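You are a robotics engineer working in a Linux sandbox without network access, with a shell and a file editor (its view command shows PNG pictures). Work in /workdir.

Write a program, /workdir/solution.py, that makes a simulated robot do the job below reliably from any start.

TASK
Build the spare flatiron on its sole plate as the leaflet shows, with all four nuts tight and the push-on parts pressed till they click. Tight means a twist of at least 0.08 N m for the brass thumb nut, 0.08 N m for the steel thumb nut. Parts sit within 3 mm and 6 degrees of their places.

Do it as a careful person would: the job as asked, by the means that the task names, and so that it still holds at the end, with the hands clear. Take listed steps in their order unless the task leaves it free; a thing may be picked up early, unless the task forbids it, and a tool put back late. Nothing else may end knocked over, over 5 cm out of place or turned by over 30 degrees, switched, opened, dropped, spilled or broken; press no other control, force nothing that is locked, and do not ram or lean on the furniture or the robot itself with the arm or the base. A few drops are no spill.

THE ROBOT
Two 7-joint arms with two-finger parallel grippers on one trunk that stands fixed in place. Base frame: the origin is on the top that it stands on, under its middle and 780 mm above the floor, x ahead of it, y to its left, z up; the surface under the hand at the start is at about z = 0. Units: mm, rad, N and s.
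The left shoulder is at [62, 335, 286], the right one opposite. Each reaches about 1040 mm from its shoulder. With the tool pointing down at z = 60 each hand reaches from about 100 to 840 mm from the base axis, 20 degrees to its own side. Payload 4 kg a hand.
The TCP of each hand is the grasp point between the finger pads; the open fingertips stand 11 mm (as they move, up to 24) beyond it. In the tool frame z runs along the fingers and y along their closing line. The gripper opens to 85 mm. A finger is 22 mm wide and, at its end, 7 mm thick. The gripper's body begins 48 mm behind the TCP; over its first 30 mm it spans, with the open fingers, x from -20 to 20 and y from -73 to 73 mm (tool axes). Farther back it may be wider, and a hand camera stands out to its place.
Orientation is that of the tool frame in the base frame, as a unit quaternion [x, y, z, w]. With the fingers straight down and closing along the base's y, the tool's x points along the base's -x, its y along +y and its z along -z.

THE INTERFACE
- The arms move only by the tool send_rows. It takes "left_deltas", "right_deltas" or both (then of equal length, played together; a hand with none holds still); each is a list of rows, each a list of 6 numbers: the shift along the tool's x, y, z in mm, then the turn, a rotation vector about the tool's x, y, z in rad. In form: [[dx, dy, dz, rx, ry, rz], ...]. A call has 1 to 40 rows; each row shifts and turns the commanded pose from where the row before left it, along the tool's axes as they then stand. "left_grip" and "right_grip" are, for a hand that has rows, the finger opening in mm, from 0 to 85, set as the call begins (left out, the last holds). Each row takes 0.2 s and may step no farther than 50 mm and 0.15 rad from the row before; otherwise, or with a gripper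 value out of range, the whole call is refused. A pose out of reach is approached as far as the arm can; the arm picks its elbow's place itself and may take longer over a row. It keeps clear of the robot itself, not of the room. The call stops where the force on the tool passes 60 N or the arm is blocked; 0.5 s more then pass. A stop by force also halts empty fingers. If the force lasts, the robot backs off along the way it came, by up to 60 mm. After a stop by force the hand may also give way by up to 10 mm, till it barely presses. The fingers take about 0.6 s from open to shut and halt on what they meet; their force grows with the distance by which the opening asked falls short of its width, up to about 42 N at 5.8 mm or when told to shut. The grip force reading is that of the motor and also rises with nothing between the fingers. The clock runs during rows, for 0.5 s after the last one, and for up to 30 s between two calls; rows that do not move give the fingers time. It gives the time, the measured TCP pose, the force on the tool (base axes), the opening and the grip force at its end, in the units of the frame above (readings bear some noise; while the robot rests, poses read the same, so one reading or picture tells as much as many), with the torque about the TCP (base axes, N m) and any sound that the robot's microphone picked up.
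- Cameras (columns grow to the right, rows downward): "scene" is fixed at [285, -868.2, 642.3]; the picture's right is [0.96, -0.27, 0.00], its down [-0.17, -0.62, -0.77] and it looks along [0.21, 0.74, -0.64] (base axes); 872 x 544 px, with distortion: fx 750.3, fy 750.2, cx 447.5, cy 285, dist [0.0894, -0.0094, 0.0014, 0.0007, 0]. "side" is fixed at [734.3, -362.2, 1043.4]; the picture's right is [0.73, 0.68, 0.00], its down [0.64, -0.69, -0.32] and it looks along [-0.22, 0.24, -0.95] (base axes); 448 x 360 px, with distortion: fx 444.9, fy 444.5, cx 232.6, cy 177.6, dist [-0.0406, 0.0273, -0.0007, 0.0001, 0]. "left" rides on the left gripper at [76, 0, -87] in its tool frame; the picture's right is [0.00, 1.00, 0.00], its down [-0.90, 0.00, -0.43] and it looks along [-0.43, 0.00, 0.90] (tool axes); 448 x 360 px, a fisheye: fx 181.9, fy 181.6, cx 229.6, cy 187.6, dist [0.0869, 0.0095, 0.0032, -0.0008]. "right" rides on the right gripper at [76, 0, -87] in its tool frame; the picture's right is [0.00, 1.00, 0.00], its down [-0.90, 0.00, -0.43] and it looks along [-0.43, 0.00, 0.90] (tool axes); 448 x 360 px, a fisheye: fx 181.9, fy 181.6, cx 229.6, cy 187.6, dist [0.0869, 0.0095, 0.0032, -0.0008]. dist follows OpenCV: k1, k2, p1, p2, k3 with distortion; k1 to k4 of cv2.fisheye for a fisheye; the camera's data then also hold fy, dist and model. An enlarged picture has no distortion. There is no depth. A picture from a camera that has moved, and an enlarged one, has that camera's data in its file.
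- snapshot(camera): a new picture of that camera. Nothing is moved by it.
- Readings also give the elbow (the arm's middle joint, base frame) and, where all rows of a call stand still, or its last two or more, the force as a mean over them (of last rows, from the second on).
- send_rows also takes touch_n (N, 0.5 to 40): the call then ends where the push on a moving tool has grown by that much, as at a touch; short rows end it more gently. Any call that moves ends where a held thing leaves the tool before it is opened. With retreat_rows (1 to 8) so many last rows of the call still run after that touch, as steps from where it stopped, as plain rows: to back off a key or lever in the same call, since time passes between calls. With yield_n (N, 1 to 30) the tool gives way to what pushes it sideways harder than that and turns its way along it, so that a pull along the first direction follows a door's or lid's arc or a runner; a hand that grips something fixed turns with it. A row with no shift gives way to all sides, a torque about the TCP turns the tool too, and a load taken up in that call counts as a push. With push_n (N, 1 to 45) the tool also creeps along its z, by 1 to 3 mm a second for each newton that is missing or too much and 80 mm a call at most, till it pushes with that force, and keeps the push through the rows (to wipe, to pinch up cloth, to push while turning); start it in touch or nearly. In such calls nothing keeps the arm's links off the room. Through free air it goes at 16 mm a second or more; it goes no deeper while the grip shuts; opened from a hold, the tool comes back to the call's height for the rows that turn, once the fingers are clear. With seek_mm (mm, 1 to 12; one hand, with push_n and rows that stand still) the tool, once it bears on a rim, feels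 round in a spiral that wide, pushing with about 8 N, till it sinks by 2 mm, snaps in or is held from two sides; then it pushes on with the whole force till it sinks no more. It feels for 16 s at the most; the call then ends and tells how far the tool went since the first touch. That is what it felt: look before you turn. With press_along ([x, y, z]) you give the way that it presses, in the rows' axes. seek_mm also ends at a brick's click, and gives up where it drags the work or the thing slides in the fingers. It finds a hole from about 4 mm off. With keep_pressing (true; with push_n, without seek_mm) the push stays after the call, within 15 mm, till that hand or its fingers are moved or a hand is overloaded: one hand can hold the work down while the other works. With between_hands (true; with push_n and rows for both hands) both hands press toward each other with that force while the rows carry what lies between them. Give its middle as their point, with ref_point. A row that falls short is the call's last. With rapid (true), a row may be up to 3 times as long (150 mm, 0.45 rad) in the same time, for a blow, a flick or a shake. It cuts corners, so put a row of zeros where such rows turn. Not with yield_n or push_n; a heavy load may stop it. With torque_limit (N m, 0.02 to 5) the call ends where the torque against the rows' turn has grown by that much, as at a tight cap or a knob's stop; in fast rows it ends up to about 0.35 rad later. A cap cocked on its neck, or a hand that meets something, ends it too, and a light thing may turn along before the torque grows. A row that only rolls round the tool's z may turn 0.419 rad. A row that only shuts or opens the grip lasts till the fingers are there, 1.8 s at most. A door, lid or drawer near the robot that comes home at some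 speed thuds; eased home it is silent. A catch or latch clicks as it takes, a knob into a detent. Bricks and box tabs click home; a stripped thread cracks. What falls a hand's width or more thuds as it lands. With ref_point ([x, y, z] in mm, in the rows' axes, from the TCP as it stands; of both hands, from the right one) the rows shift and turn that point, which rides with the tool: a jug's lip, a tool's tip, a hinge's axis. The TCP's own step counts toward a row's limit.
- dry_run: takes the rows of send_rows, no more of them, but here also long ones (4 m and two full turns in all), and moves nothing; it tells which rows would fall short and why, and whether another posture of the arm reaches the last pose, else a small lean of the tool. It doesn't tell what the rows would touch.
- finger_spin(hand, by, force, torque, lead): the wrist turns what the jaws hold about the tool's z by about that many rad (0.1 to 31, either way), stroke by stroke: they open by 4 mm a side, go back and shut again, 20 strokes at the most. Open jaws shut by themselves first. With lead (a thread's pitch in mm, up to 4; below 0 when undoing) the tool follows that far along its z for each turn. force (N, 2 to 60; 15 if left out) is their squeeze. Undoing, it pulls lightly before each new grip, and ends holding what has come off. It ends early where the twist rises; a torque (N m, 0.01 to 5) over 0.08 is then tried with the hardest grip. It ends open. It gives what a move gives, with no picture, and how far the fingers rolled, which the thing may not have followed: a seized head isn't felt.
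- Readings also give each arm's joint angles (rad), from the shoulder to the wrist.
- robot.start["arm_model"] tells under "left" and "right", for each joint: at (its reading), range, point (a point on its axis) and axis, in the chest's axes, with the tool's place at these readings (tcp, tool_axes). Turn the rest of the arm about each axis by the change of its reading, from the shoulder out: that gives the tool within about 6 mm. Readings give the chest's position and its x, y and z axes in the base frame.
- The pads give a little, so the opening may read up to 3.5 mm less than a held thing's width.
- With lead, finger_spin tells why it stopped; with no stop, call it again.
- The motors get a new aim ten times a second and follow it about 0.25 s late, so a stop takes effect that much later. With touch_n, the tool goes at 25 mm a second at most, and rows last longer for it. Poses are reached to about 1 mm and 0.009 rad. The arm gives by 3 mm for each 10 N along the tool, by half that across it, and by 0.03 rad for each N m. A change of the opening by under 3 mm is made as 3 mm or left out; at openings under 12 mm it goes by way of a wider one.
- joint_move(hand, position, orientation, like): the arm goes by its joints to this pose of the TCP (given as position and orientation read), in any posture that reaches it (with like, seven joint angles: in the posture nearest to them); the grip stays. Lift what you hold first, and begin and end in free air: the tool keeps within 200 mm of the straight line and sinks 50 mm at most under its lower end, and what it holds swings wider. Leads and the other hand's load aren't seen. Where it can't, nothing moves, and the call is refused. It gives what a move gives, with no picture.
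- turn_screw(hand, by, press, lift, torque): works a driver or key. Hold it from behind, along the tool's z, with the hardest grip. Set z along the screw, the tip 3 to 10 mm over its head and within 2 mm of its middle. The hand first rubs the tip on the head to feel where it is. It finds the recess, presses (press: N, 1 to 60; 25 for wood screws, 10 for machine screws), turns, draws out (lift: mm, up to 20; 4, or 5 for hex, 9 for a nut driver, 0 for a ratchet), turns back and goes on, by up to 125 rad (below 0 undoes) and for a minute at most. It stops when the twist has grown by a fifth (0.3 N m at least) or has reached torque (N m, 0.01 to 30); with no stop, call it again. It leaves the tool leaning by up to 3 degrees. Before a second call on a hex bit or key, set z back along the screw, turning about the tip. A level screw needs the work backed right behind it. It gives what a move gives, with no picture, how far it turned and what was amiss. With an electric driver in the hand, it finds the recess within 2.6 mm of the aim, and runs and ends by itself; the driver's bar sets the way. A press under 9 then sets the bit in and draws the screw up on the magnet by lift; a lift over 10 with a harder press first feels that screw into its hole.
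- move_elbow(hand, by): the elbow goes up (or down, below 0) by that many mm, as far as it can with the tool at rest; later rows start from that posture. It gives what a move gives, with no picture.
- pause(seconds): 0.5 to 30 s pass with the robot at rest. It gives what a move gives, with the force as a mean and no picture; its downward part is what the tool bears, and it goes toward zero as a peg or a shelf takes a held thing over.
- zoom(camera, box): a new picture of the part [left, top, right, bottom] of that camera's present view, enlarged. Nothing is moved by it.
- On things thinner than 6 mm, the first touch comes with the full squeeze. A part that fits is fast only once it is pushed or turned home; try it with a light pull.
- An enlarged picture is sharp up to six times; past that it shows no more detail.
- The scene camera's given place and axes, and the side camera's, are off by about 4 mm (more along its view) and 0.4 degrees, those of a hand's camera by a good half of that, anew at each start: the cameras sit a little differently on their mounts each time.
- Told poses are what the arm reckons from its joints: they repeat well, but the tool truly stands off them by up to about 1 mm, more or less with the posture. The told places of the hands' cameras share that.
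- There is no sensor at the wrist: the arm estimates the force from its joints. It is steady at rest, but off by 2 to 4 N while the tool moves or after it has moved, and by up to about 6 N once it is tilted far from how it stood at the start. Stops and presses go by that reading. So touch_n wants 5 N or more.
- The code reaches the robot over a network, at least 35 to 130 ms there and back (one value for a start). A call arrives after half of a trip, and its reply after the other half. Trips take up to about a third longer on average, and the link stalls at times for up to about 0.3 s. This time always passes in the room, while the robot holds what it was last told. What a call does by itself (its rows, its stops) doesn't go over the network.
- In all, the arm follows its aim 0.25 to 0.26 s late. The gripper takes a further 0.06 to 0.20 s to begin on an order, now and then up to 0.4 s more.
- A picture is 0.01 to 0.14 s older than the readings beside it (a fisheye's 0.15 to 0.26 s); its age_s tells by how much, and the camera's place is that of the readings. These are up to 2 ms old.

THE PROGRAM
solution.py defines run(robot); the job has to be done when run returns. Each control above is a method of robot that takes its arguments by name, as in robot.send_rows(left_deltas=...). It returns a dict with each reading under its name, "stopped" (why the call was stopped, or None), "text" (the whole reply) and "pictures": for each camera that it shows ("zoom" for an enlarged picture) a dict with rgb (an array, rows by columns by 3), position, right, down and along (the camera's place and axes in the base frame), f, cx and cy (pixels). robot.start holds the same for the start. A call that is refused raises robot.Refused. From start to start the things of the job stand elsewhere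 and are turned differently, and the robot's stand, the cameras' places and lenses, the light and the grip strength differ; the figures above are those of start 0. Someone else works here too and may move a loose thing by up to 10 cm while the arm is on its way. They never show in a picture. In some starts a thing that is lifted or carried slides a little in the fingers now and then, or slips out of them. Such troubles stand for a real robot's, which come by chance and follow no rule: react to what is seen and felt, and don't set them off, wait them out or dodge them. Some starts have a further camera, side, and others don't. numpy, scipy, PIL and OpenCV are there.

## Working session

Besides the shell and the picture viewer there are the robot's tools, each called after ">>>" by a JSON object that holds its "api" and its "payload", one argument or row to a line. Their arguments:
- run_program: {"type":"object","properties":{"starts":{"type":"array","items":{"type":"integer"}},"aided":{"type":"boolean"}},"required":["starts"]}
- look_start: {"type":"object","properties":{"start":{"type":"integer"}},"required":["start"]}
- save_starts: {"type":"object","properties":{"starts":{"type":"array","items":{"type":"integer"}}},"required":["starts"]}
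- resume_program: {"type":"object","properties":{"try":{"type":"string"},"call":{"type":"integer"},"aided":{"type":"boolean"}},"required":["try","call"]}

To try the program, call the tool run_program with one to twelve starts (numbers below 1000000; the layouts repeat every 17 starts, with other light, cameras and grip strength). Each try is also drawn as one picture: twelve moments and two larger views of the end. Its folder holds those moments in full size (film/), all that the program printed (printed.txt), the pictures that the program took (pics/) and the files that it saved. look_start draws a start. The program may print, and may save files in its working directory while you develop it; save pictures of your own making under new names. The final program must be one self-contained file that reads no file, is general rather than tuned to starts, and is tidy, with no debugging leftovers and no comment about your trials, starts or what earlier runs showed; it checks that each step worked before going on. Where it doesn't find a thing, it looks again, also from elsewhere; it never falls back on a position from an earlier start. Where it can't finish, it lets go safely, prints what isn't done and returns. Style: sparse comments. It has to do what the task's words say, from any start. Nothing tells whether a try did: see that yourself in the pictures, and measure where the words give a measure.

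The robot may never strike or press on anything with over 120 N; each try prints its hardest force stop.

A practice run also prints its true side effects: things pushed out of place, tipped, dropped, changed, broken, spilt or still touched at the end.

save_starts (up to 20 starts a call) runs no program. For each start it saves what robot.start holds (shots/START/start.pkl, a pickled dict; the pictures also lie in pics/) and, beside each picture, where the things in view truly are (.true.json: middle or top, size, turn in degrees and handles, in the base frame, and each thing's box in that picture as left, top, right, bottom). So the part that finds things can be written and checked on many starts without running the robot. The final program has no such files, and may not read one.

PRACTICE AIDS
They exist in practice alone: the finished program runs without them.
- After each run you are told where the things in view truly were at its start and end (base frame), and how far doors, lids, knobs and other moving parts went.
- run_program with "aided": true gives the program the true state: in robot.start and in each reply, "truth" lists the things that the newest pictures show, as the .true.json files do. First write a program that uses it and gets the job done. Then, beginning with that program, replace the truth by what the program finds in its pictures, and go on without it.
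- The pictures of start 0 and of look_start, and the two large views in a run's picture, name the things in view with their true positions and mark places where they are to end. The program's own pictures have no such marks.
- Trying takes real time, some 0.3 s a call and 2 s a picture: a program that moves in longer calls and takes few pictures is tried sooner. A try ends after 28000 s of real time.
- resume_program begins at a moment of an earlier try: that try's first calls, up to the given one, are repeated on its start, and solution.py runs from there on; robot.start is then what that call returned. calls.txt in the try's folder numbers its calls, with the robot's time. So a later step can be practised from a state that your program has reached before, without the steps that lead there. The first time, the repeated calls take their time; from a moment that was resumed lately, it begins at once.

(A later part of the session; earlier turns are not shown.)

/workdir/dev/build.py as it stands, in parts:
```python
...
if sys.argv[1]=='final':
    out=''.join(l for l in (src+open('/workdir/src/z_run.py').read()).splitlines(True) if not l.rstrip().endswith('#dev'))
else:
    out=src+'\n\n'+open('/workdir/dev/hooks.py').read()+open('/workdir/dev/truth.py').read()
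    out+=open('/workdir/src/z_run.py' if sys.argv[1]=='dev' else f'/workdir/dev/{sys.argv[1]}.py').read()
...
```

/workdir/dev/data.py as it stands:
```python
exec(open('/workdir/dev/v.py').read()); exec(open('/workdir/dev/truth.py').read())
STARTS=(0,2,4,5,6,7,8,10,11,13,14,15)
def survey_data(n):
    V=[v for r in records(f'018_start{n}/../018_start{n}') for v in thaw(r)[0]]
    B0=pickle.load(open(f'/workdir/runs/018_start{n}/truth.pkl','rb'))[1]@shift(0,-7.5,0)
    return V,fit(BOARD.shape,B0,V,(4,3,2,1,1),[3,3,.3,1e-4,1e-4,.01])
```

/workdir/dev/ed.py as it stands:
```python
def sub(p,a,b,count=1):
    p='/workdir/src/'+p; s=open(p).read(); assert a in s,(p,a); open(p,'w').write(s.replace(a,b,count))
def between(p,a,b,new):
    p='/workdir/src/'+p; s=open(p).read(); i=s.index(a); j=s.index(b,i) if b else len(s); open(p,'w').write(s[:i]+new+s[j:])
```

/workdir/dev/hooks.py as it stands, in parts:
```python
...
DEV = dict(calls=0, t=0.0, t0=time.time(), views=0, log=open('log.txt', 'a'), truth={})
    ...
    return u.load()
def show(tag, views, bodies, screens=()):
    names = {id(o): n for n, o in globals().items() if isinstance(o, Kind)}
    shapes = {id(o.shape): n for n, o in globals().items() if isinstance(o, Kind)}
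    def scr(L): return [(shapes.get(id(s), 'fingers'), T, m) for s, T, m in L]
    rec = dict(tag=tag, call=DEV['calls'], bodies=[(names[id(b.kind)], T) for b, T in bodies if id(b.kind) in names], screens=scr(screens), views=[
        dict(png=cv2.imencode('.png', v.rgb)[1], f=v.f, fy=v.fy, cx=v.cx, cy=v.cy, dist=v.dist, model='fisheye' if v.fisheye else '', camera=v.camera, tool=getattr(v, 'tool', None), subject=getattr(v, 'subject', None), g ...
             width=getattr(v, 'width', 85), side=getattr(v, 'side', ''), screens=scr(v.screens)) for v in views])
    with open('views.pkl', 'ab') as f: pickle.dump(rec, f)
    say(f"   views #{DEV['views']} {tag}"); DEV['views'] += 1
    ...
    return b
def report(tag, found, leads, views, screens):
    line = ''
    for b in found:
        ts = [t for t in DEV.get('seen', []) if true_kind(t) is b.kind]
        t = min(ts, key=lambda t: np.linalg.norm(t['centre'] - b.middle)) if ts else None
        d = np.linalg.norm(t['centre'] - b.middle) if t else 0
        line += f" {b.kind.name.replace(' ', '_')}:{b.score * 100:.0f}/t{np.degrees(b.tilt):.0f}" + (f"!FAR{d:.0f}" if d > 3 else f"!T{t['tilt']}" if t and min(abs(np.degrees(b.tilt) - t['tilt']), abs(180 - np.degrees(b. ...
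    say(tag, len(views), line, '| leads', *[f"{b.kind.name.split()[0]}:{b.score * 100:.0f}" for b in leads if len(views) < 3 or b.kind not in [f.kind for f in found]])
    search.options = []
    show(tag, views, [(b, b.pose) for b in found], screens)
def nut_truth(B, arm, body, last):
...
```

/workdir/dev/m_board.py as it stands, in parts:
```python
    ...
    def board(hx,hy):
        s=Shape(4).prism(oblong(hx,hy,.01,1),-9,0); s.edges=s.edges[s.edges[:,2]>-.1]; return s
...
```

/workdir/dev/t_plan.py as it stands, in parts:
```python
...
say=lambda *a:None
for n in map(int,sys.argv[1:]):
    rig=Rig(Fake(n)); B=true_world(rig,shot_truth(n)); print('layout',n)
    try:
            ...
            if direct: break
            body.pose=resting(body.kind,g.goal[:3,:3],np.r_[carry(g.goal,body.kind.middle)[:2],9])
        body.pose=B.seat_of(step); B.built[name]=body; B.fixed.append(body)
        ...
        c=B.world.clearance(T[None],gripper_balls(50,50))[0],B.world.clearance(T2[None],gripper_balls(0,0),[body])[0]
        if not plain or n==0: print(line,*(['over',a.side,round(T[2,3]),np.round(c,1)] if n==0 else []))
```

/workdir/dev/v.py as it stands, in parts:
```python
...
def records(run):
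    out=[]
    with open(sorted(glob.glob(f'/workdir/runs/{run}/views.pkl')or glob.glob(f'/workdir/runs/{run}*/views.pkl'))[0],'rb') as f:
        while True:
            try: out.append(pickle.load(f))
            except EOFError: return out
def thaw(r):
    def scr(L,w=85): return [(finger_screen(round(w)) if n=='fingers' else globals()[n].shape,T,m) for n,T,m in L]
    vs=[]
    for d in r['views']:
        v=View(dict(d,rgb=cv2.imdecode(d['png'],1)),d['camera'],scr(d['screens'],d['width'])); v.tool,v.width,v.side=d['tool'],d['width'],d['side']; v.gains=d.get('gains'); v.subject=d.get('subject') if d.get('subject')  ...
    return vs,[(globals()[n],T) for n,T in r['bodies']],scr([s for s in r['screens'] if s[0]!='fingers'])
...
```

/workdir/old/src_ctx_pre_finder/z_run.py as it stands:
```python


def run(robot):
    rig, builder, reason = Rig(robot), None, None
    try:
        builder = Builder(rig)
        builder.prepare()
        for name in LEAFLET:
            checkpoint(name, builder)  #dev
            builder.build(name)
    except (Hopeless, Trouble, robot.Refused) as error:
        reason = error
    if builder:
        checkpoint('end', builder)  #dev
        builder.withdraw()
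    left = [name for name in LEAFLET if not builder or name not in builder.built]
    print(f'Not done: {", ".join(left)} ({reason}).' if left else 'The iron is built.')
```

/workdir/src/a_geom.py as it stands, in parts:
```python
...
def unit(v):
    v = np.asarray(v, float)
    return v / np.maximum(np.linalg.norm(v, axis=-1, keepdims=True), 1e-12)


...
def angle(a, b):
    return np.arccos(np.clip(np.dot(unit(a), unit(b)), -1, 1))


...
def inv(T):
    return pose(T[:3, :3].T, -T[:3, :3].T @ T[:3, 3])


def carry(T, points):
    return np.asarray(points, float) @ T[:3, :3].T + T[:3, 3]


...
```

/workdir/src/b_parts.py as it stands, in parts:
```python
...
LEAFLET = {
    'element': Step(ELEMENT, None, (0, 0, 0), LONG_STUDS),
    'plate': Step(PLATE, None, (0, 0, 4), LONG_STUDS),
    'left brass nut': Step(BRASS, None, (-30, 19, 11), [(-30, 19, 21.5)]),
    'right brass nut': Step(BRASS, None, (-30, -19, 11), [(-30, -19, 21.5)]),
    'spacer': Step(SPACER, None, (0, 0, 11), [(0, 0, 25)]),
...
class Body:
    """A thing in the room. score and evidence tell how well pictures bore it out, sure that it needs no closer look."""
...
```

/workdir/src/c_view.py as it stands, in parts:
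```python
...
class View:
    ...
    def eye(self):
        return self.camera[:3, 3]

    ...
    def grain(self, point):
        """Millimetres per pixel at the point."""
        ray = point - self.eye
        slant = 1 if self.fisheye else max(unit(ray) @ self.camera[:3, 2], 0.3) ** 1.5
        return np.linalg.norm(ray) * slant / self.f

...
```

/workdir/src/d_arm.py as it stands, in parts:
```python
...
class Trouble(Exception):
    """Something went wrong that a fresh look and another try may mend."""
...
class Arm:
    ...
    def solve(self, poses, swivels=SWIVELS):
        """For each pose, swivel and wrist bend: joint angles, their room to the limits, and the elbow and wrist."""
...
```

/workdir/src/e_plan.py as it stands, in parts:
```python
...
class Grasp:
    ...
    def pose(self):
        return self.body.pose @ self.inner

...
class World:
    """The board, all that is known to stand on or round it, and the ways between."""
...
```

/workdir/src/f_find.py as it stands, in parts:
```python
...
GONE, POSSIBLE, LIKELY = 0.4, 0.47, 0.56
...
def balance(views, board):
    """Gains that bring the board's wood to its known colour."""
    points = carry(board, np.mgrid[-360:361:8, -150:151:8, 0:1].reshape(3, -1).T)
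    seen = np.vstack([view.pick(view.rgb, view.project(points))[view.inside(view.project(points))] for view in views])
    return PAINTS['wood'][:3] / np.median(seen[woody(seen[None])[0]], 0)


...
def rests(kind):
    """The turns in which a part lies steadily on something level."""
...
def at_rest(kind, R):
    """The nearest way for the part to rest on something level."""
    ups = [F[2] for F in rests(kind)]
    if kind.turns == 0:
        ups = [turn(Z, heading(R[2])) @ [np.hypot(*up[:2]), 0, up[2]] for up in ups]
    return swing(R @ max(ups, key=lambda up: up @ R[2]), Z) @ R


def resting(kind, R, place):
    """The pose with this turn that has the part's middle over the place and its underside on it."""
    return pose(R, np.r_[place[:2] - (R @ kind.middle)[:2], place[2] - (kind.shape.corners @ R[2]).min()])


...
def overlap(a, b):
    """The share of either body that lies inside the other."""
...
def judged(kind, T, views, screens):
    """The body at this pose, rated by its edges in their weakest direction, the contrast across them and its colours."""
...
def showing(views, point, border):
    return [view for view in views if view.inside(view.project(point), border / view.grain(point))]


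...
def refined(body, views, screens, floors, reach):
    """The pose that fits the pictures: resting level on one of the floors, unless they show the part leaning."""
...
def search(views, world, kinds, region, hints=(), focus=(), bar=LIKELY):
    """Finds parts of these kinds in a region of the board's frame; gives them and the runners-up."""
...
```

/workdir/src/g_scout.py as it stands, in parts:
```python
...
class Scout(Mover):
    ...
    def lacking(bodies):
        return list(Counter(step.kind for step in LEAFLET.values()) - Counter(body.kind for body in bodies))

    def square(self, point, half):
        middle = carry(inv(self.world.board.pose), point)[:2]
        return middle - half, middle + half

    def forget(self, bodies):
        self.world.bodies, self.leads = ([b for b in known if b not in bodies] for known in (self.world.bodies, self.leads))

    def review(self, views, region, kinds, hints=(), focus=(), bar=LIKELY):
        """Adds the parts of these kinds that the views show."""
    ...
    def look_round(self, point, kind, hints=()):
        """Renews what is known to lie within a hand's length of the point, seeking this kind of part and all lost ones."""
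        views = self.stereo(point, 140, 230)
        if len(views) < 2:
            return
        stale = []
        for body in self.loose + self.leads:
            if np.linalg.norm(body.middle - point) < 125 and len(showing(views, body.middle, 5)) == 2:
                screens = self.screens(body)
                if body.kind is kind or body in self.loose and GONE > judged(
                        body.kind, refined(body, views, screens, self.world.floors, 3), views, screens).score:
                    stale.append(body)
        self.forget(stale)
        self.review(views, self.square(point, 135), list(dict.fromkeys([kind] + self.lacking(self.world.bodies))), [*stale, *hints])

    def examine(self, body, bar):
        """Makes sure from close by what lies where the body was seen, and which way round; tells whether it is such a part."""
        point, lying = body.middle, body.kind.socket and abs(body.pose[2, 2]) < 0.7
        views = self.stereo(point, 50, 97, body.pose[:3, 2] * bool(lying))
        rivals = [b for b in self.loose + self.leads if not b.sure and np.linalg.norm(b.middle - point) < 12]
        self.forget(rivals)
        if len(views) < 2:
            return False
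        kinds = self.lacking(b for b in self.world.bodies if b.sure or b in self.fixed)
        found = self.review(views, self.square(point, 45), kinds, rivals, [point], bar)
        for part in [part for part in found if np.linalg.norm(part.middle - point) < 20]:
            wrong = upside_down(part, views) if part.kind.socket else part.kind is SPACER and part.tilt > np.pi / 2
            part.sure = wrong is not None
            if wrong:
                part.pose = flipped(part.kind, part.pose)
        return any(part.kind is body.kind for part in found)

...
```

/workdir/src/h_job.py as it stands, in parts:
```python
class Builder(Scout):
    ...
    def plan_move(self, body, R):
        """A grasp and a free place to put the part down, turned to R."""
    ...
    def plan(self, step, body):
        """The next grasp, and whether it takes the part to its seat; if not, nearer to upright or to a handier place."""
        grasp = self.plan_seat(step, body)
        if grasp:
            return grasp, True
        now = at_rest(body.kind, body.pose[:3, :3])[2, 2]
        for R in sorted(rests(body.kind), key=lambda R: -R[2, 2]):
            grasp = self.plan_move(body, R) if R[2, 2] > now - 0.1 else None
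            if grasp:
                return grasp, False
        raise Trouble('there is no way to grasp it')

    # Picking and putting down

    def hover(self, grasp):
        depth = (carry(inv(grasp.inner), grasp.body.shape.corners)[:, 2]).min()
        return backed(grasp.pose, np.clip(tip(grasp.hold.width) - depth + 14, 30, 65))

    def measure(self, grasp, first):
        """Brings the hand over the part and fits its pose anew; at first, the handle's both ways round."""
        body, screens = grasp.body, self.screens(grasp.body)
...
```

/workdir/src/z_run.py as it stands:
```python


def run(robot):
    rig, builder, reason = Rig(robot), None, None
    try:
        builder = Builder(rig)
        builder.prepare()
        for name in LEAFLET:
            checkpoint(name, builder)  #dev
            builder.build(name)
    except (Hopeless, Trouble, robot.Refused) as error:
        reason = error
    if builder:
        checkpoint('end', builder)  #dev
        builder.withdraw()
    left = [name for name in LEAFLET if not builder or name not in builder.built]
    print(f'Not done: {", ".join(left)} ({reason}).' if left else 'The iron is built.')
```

```bash
cd /workdir && export OMP_NUM_THREADS=1 OPENBLAS_NUM_THREADS=1 && python3 - <<'E'
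exec(open('dev/ed.py').read())
g='g_scout.py'; h='h_job.py'
between(g,"        stale = []\n","    def examine(",'''        hints = list(hints)
        for body in self.loose + self.leads:
            if np.linalg.norm(body.middle - point) < 125 and len(showing(views, body.middle, 5)) == 2:
                screens = self.screens(body)
                if body.kind is kind or body in self.loose and GONE > judged(
                        body.kind, refined(body, views, screens, self.world.floors, 3), views, screens).score:
                    hints.append(body)
        self.forget(hints)
        self.review(views, self.square(point, 135), list(dict.fromkeys([kind] + self.lacking(self.world.bodies))), hints)
        for body in hints:
            body.sure = False
            self.leads += [body] * all(overlap(body, other) < 0.1 for other in self.loose + self.leads if other.kind is body.kind)

''')
sub('z_run.py',"    except (Hopeless, Trouble, robot.Refused) as error:\n        reason = error\n","    except Exception as error:\n        reason = error\n        say(traceback.format_exc())  #dev\n")
s=open('dev/t_plan.py').read()
s=s.replace("""{np.degrees(angle(G[:3,2],-Z)):.0f} {dt:.1f}s\"""","""{np.degrees(angle(G[:3,2],-Z)):.0f} m{g.merit:.1f}\"+(f\" lean{np.degrees(g.goal[2,2] and angle(g.goal[:3,2],Z)):.0f} drop{carry(g.goal,body.shape.corners)[:,2].min()-9:.1f}\" if not direct else '')+(f' {dt:.0f}s' if dt>5 else '')""")
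s=s.replace("body.pose=resting(body.kind,g.goal[:3,:3],","body.pose=resting(body.kind,at_rest(body.kind,g.goal[:3,:3]),").replace("if not plain or n==0: print(line,*(['over',a.side,round(T[2,3]),np.round(c,1)] if n==0 else []))","if not plain and ('move' in line or 'NO' in line or len(sys.argv)<3): print(n,line)").replace("; print('layout',n)","")
open('dev/t_plan.py','w').write(s)
E
(python3 dev/t_plan.py 0 1 2 3 4 5 6 7 8 > /tmp/a.txt 2>&1 & python3 dev/t_plan.py 9 10 11 12 13 14 15 16  > /tmp/b.txt 2>&1; wait); cat /tmp/a.txt /tmp/b.txt
```

```text
0   left brass nut   | move r w16 33->29 m2.5 lean28 drop2.5 | seat r w16 0->0 m4.9
0   spindle          | move r w12 12->12 m5.6 lean90 drop0.0 | seat r w12 12->78 m5.4
0   handle           | move r w26 39->52 m5.7 lean0 drop0.7 | seat r w24 0->0 m7.3
0   sleeve           | move r w16 56->50 m6.0 lean96 drop-0.0 | seat r w16 12->84 m5.2
0   cap              | move r w19 45->45 m7.1 lean90 drop0.0 | seat r w19 0->90 m7.0
1   thermostat       | move r w38 0->0 m6.3 lean0 drop0.0 | seat r w18 0->0 m6.3
1   handle           | move r w26 39->52 m5.7 lean0 drop0.7 | seat r w24 0->0 m7.3
2   right brass nut  | move r w16 33->29 m2.5 lean28 drop2.5 | seat r w16 0->0 m4.9
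2   rear steel nut   | move r w17 33->29 m4.0 lean28 drop0.6 | seat r w17 0->0 m5.7
2   handle           | move r w20 23->23 m7.3 lean91 drop0.0 | move r w26 39->52 m4.4 lean0 drop0.0 | seat r w24 0->0 m7.3
3   front steel nut  | move r w17 12->12 m5.3 lean0 drop0.0 | seat r w17 0->0 m5.7
3   handle           | move r w26 39->52 m4.4 lean0 drop0.0 | seat r w24 0->0 m7.3
4   handle           | move r w20 33->33 m7.3 lean91 drop0.0 | move r w26 39->52 m4.4 lean0 drop0.0 | seat r w24 0->0 m7.3
5   left brass nut   | move r w16 39->29 m3.6 lean10 drop0.0 | seat r w16 0->0 m4.9
5   block            | move r w16 46->36 m6.9 lean20 drop0.0 | seat r w42 0->0 m7.3
5   handle           | move r w26 39->52 m5.7 lean0 drop0.7 | seat r w24 0->0 m7.3
5   sleeve           | move r w16 0->0 m6.8 lean96 drop0.0 | seat r w16 12->84 m4.3
6   right brass nut  | move r w16 12->12 m4.2 lean0 drop0.0 | seat r w16 0->0 m4.9
6   thermostat       | move r w18 39->36 m7.0 lean23 drop0.0 | seat r w18 0->0 m6.3
6   fuse             | move r w12 23->47 m2.7 lean20 drop0.8 | seat r w12 0->0 m6.2
6   handle           | move r w26 39->52 m5.7 lean0 drop0.7 | seat r w24 0->0 m7.3
6   bulb             | move r w12 12->12 m4.5 lean90 drop0.0 | seat r w12 0->90 m4.5
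7   block            | move r w16 23->23 m4.4 lean90 drop0.0 | move r w16 23->47 m7.3 lean20 drop0.0 | seat r w42 0->0 m7.3
7   fuse             | move r w12 39->31 m3.0 lean20 drop0.6 | seat r w12 0->0 m6.2
7   rear steel nut   | move r w17 12->50 m4.7 lean28 drop0.0 | seat r w17 0->0 m5.7
7   handle           | move r w26 39->52 m5.7 lean0 drop0.7 | seat r w24 0->0 m7.3
7   bulb             | move r w12 0->0 m5.8 lean90 drop0.0 | seat r w12 0->90 m4.5
7   sleeve           | move r w16 0->0 m6.8 lean96 drop0.0 | seat r w16 12->84 m4.3
8   thermostat       | move r w18 23->23 m5.4 lean0 drop0.0 | seat r w18 0->0 m6.3
8   handle           | move r w26 45->45 m7.0 lean91 drop0.0 | move r w26 39->52 m4.4 lean0 drop0.0 | seat r w24 0->0 m7.3
8   sleeve           | move r w16 15->0 m4.9 lean96 drop0.0 | seat r w16 12->84 m4.3
9   spindle          | move r w12 33->33 m3.5 lean90 drop0.0 | seat r w12 12->78 m4.5
9   handle           | move r w26 39->52 m4.4 lean0 drop0.0 | seat r w24 0->0 m7.3
10   spindle          | move r w12 41->7 m4.4 lean90 drop0.0 | seat r w12 12->78 m5.4
10   handle           | move r w24 23->23 m7.3 lean0 drop0.0 | seat r w24 0->0 m7.3
11   thermostat       | move r w38 12->12 m5.2 lean0 drop0.0 | seat r w18 0->0 m6.3
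11   knob             | move r w36 39->29 m6.1 lean30 drop0.0 | seat r w36 0->0 m5.7
11   handle           | move r w26 39->52 m5.4 lean0 drop2.6 | seat r w24 0->0 m7.3
11   sleeve           | move r w16 0->0 m6.8 lean96 drop0.0 | seat r w16 12->84 m5.2
12   handle           | move l w26 39->52 m4.4 lean0 drop0.0 | seat r w24 0->0 m7.3
13   rear steel nut   | move r w17 12->50 m5.0 lean28 drop0.0 | seat r w17 0->0 m5.7
13   handle           | move r w26 39->52 m4.4 lean0 drop0.0 | seat r w24 0->0 m7.3
13   bulb             | move r w12 51->29 m1.6 lean7 drop0.9 | seat r w12 0->0 m5.9
13   sleeve           | move r w16 13->24 m6.4 lean96 drop0.2 | seat r w16 12->84 m5.2
14   left brass nut   | move r w16 12->12 m5.3 lean90 drop0.0 | move r w16 12->49 m4.4 lean29 drop0.0 | seat r w16 0->0 m4.9
14   thermostat       | move l w18 12->12 m5.8 lean0 drop0.0 | seat r w18 0->0 m6.3
14   rear steel nut   | move r w17 23->23 m4.7 lean0 drop0.0 | seat r w17 0->0 m5.7
14   handle           | move r w24 23->23 m7.3 lean0 drop0.0 | seat r w24 0->0 m7.3
15   thermostat       | move r w38 24->29 m5.9 lean23 drop0.0 | seat r w18 0->0 m6.3
15   front steel nut  | move r w17 12->50 m5.0 lean28 drop0.0 | seat r w17 0->0 m5.7
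15   handle           | move r w24 23->23 m7.3 lean0 drop0.0 | seat r w24 0->0 m7.3
15   bulb             | move r w12 0->0 m4.5 lean90 drop0.0 | seat r w12 0->90 m4.5
16   right brass nut  | move r w16 39->29 m3.6 lean10 drop0.0 | seat r w16 0->0 m4.9
16   block            | move r w42 39->29 m6.3 lean10 drop0.0 | seat r w42 0->0 m7.3
16   fuse             | move r w12 39->29 m5.4 lean10 drop0.0 | seat r w12 0->0 m6.2
16   handle           | move r w20 33->33 m7.3 lean91 drop0.0 | move r w26 39->52 m4.4 lean0 drop0.0 | seat r w24 0->0 m7.3
```

```bash
cd /workdir && export OMP_NUM_THREADS=1 OPENBLAS_NUM_THREADS=1 && python3 - <<'E'
exec(open('dev/ed.py').read())
h='h_job.py'
between(h,"        now = at_rest(body.kind","    # Picking and putting down",'''        now, poor = at_rest(body.kind, body.pose[:3, :3])[2, 2], None
        for R in sorted(rests(body.kind), key=lambda R: -R[2, 2]):
            grasp = self.plan_move(body, R) if R[2, 2] > now - 0.1 else None
            if grasp and grasp.merit > 2.3:
                return grasp, False
            poor = poor or grasp
        if poor is None:
            raise Trouble('there is no way to grasp it')
        return poor, False

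''')
s=open('dev/hooks.py').read()
s=s.replace("def report(tag, found, leads, views, screens):","def report(tag, found, leads, views, screens, hints=()):")
s=s.replace("{b.kind.name.split()[0]}:{b.score * 100:.0f}\" for b in leads if len(views) < 3 or b.kind not in [f.kind for f in found]])","{b.kind.name.split()[-1 if 'nut' not in b.kind.name else 0]}:{b.score * 100:.0f}\" for b in leads if len(views) < 3 or b.kind not in [f.kind for f in found]], f'cpu {time.process_time():.0f}')")
s=s.replace("show(tag, views, [(b, b.pose) for b in found], screens)","show(tag, views, [(b, b.pose) for b in found], screens, hints)")
s=s.replace("def show(tag, views, bodies, screens=()):","def show(tag, views, bodies, screens=(), hints=()):")
s=s.replace("rec = dict(tag=tag, call=DEV['calls'],","rec = dict(tag=tag, call=DEV['calls'], truth=DEV.get('seen'), hints=[(names[id(b.kind)], b.pose) for b in hints],")
open('dev/hooks.py','w').write(s)
E
cat > dev/t_review.py <<'E'
"""t_review.py RUN_startN [records]: repeats the search of logged close and wide looks"""
exec(open('/workdir/dev/data.py').read())
ALL=list(dict.fromkeys(s.kind for s in LEAFLET.values()))
R=records(sys.argv[1]); B=[T for k,T,m in R[0]['screens'] if k=='JIG'][0]; g=balance(thaw(R[0])[0],B); out=[]
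for i in eval(sys.argv[2]) if len(sys.argv)>2 else range(len(R)):
    r=R[i]
    if r['tag'] not in('review','close') or len(r['views'])!=2: continue
    V,old,_=thaw(r)
    A=np.array([np.eye(3)-np.outer(v.camera[:3,2],v.camera[:3,2]) for v in V]); rays=[unit(v.camera[:3,:3]@[(224-v.cx)/v.f,(224-v.cy)/v.fy,1]) for v in V]
    A=np.array([np.eye(3)-np.outer(d,d) for d in rays]); point=np.linalg.solve(A.sum(0),sum(a@v.eye for a,v in zip(A,V)))
    for v in V: v.gains=g; v.subject=point
    close=V[0].grain(point)<.35
    if not close and len(sys.argv)<3: continue
    W=World([],[T for k,T,m in r['screens'] if k=='JIG'][0]); W.bodies=[Body(globals()[k],T) for k,T,m in r['screens'] if k not in('fingers','BOARD')]
    m=carry(inv(W.board.pose),point)[:2]; h=45 if close else 135; t=time.time(); search.options=[]
    F,L=search(V,W,ALL,(m-h,m+h),[Body(globals()[k],T) for k,T in r.get('hints',[])],[point]*close)
    nm=lambda k:k.name.split()[-1 if 'nut' not in k.name else 0][:5]
    f=lambda b:f"{nm(b.kind)} {b.score*100:.0f}/{b.evidence*100:.0f} t{np.degrees(b.tilt):.0f} d{np.linalg.norm(b.middle-point):.0f}"
    print(i,f'{time.time()-t:.0f}s','old',*[f"{nm(k)} t{np.degrees(angle(T[:3,2],Z)):.0f}" for k,T in old],'=>',', '.join(map(f,F)),'| L',', '.join(map(f,sorted(L,key=lambda b:-b.evidence)[:1])),flush=True)
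E
(python3 dev/t_review.py 020_start2 > /tmp/a.txt 2>&1 & python3 dev/t_review.py 020_start5  > /tmp/b.txt 2>&1; wait); cat /tmp/a.txt; echo; cat /tmp/b.txt
```

```text
Traceback (most recent call last):
  File "/workdir/dev/t_review.py", line 16, in <module>
    F,L=search(V,W,ALL,(m-h,m+h),[Body(globals()[k],T) for k,T in r.get('hints',[])],[point]*close)
                                                                                     ~~~~~~~^~~~~~
TypeError: can't multiply sequence by non-int of type 'numpy.bool'

Traceback (most recent call last):
  File "/workdir/dev/t_review.py", line 16, in <module>
    F,L=search(V,W,ALL,(m-h,m+h),[Body(globals()[k],T) for k,T in r.get('hints',[])],[point]*close)
                                                                                     ~~~~~~~^~~~~~
TypeError: can't multiply sequence by non-int of type 'numpy.bool'
```

```bash
cd /workdir && cat dev/t_review.py && wc -l src/*.py && cat dev/build.py
```

```text
"""t_review.py RUN_startN [records]: repeats the search of logged close and wide looks"""
exec(open('/workdir/dev/data.py').read())
ALL=list(dict.fromkeys(s.kind for s in LEAFLET.values()))
R=records(sys.argv[1]); B=[T for k,T,m in R[0]['screens'] if k=='JIG'][0]; g=balance(thaw(R[0])[0],B); out=[]
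for i in eval(sys.argv[2]) if len(sys.argv)>2 else range(len(R)):
    r=R[i]
    if r['tag'] not in('review','close') or len(r['views'])!=2: continue
    V,old,_=thaw(r)
    A=np.array([np.eye(3)-np.outer(v.camera[:3,2],v.camera[:3,2]) for v in V]); rays=[unit(v.camera[:3,:3]@[(224-v.cx)/v.f,(224-v.cy)/v.fy,1]) for v in V]
    A=np.array([np.eye(3)-np.outer(d,d) for d in rays]); point=np.linalg.solve(A.sum(0),sum(a@v.eye for a,v in zip(A,V)))
    for v in V: v.gains=g; v.subject=point
    close=V[0].grain(point)<.35
    if not close and len(sys.argv)<3: continue
    W=World([],[T for k,T,m in r['screens'] if k=='JIG'][0]); W.bodies=[Body(globals()[k],T) for k,T,m in r['screens'] if k not in('fingers','BOARD')]
    m=carry(inv(W.board.pose),point)[:2]; h=45 if close else 135; t=time.time(); search.options=[]
    F,L=search(V,W,ALL,(m-h,m+h),[Body(globals()[k],T) for k,T in r.get('hints',[])],[point]*close)
    nm=lambda k:k.name.split()[-1 if 'nut' not in k.name else 0][:5]
    f=lambda b:f"{nm(b.kind)} {b.score*100:.0f}/{b.evidence*100:.0f} t{np.degrees(b.tilt):.0f} d{np.linalg.norm(b.middle-point):.0f}"
    print(i,f'{time.time()-t:.0f}s','old',*[f"{nm(k)} t{np.degrees(angle(T[:3,2],Z)):.0f}" for k,T in old],'=>',', '.join(map(f,F)),'| L',', '.join(map(f,sorted(L,key=lambda b:-b.evidence)[:1])),flush=True)
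   225 src/a_geom.py
   219 src/b_parts.py
   171 src/c_view.py
   268 src/d_arm.py
   249 src/e_plan.py
   362 src/f_find.py
   264 src/g_scout.py
   466 src/h_job.py
    18 src/z_run.py
  2242 total
"""build.py MAIN [state file]: solution.py = src + dev hooks + dev/MAIN.py ;  build.py final"""
import sys,glob,base64,re,os
src=''.join(open(f).read() for f in sorted(glob.glob('/workdir/src/[a-y]_*.py')))
if sys.argv[1]=='final':
    out=''.join(l for l in (src+open('/workdir/src/z_run.py').read()).splitlines(True) if not l.rstrip().endswith('#dev'))
else:
    out=src+'\n\n'+open('/workdir/dev/hooks.py').read()+open('/workdir/dev/truth.py').read()
    out+=open('/workdir/src/z_run.py' if sys.argv[1]=='dev' else f'/workdir/dev/{sys.argv[1]}.py').read()
    if len(sys.argv)>2:
        out+=f"\nSTATE={base64.b64encode(open(sys.argv[2],'rb').read())!r}\nSTATE_CALL={int(sys.argv[3] if len(sys.argv)>3 else os.path.basename(sys.argv[2]).split('_')[1])}\n"
compile(out,'solution.py','exec'); open('/workdir/solution.py','w').write(out); print(len(out.splitlines()),'lines')
```

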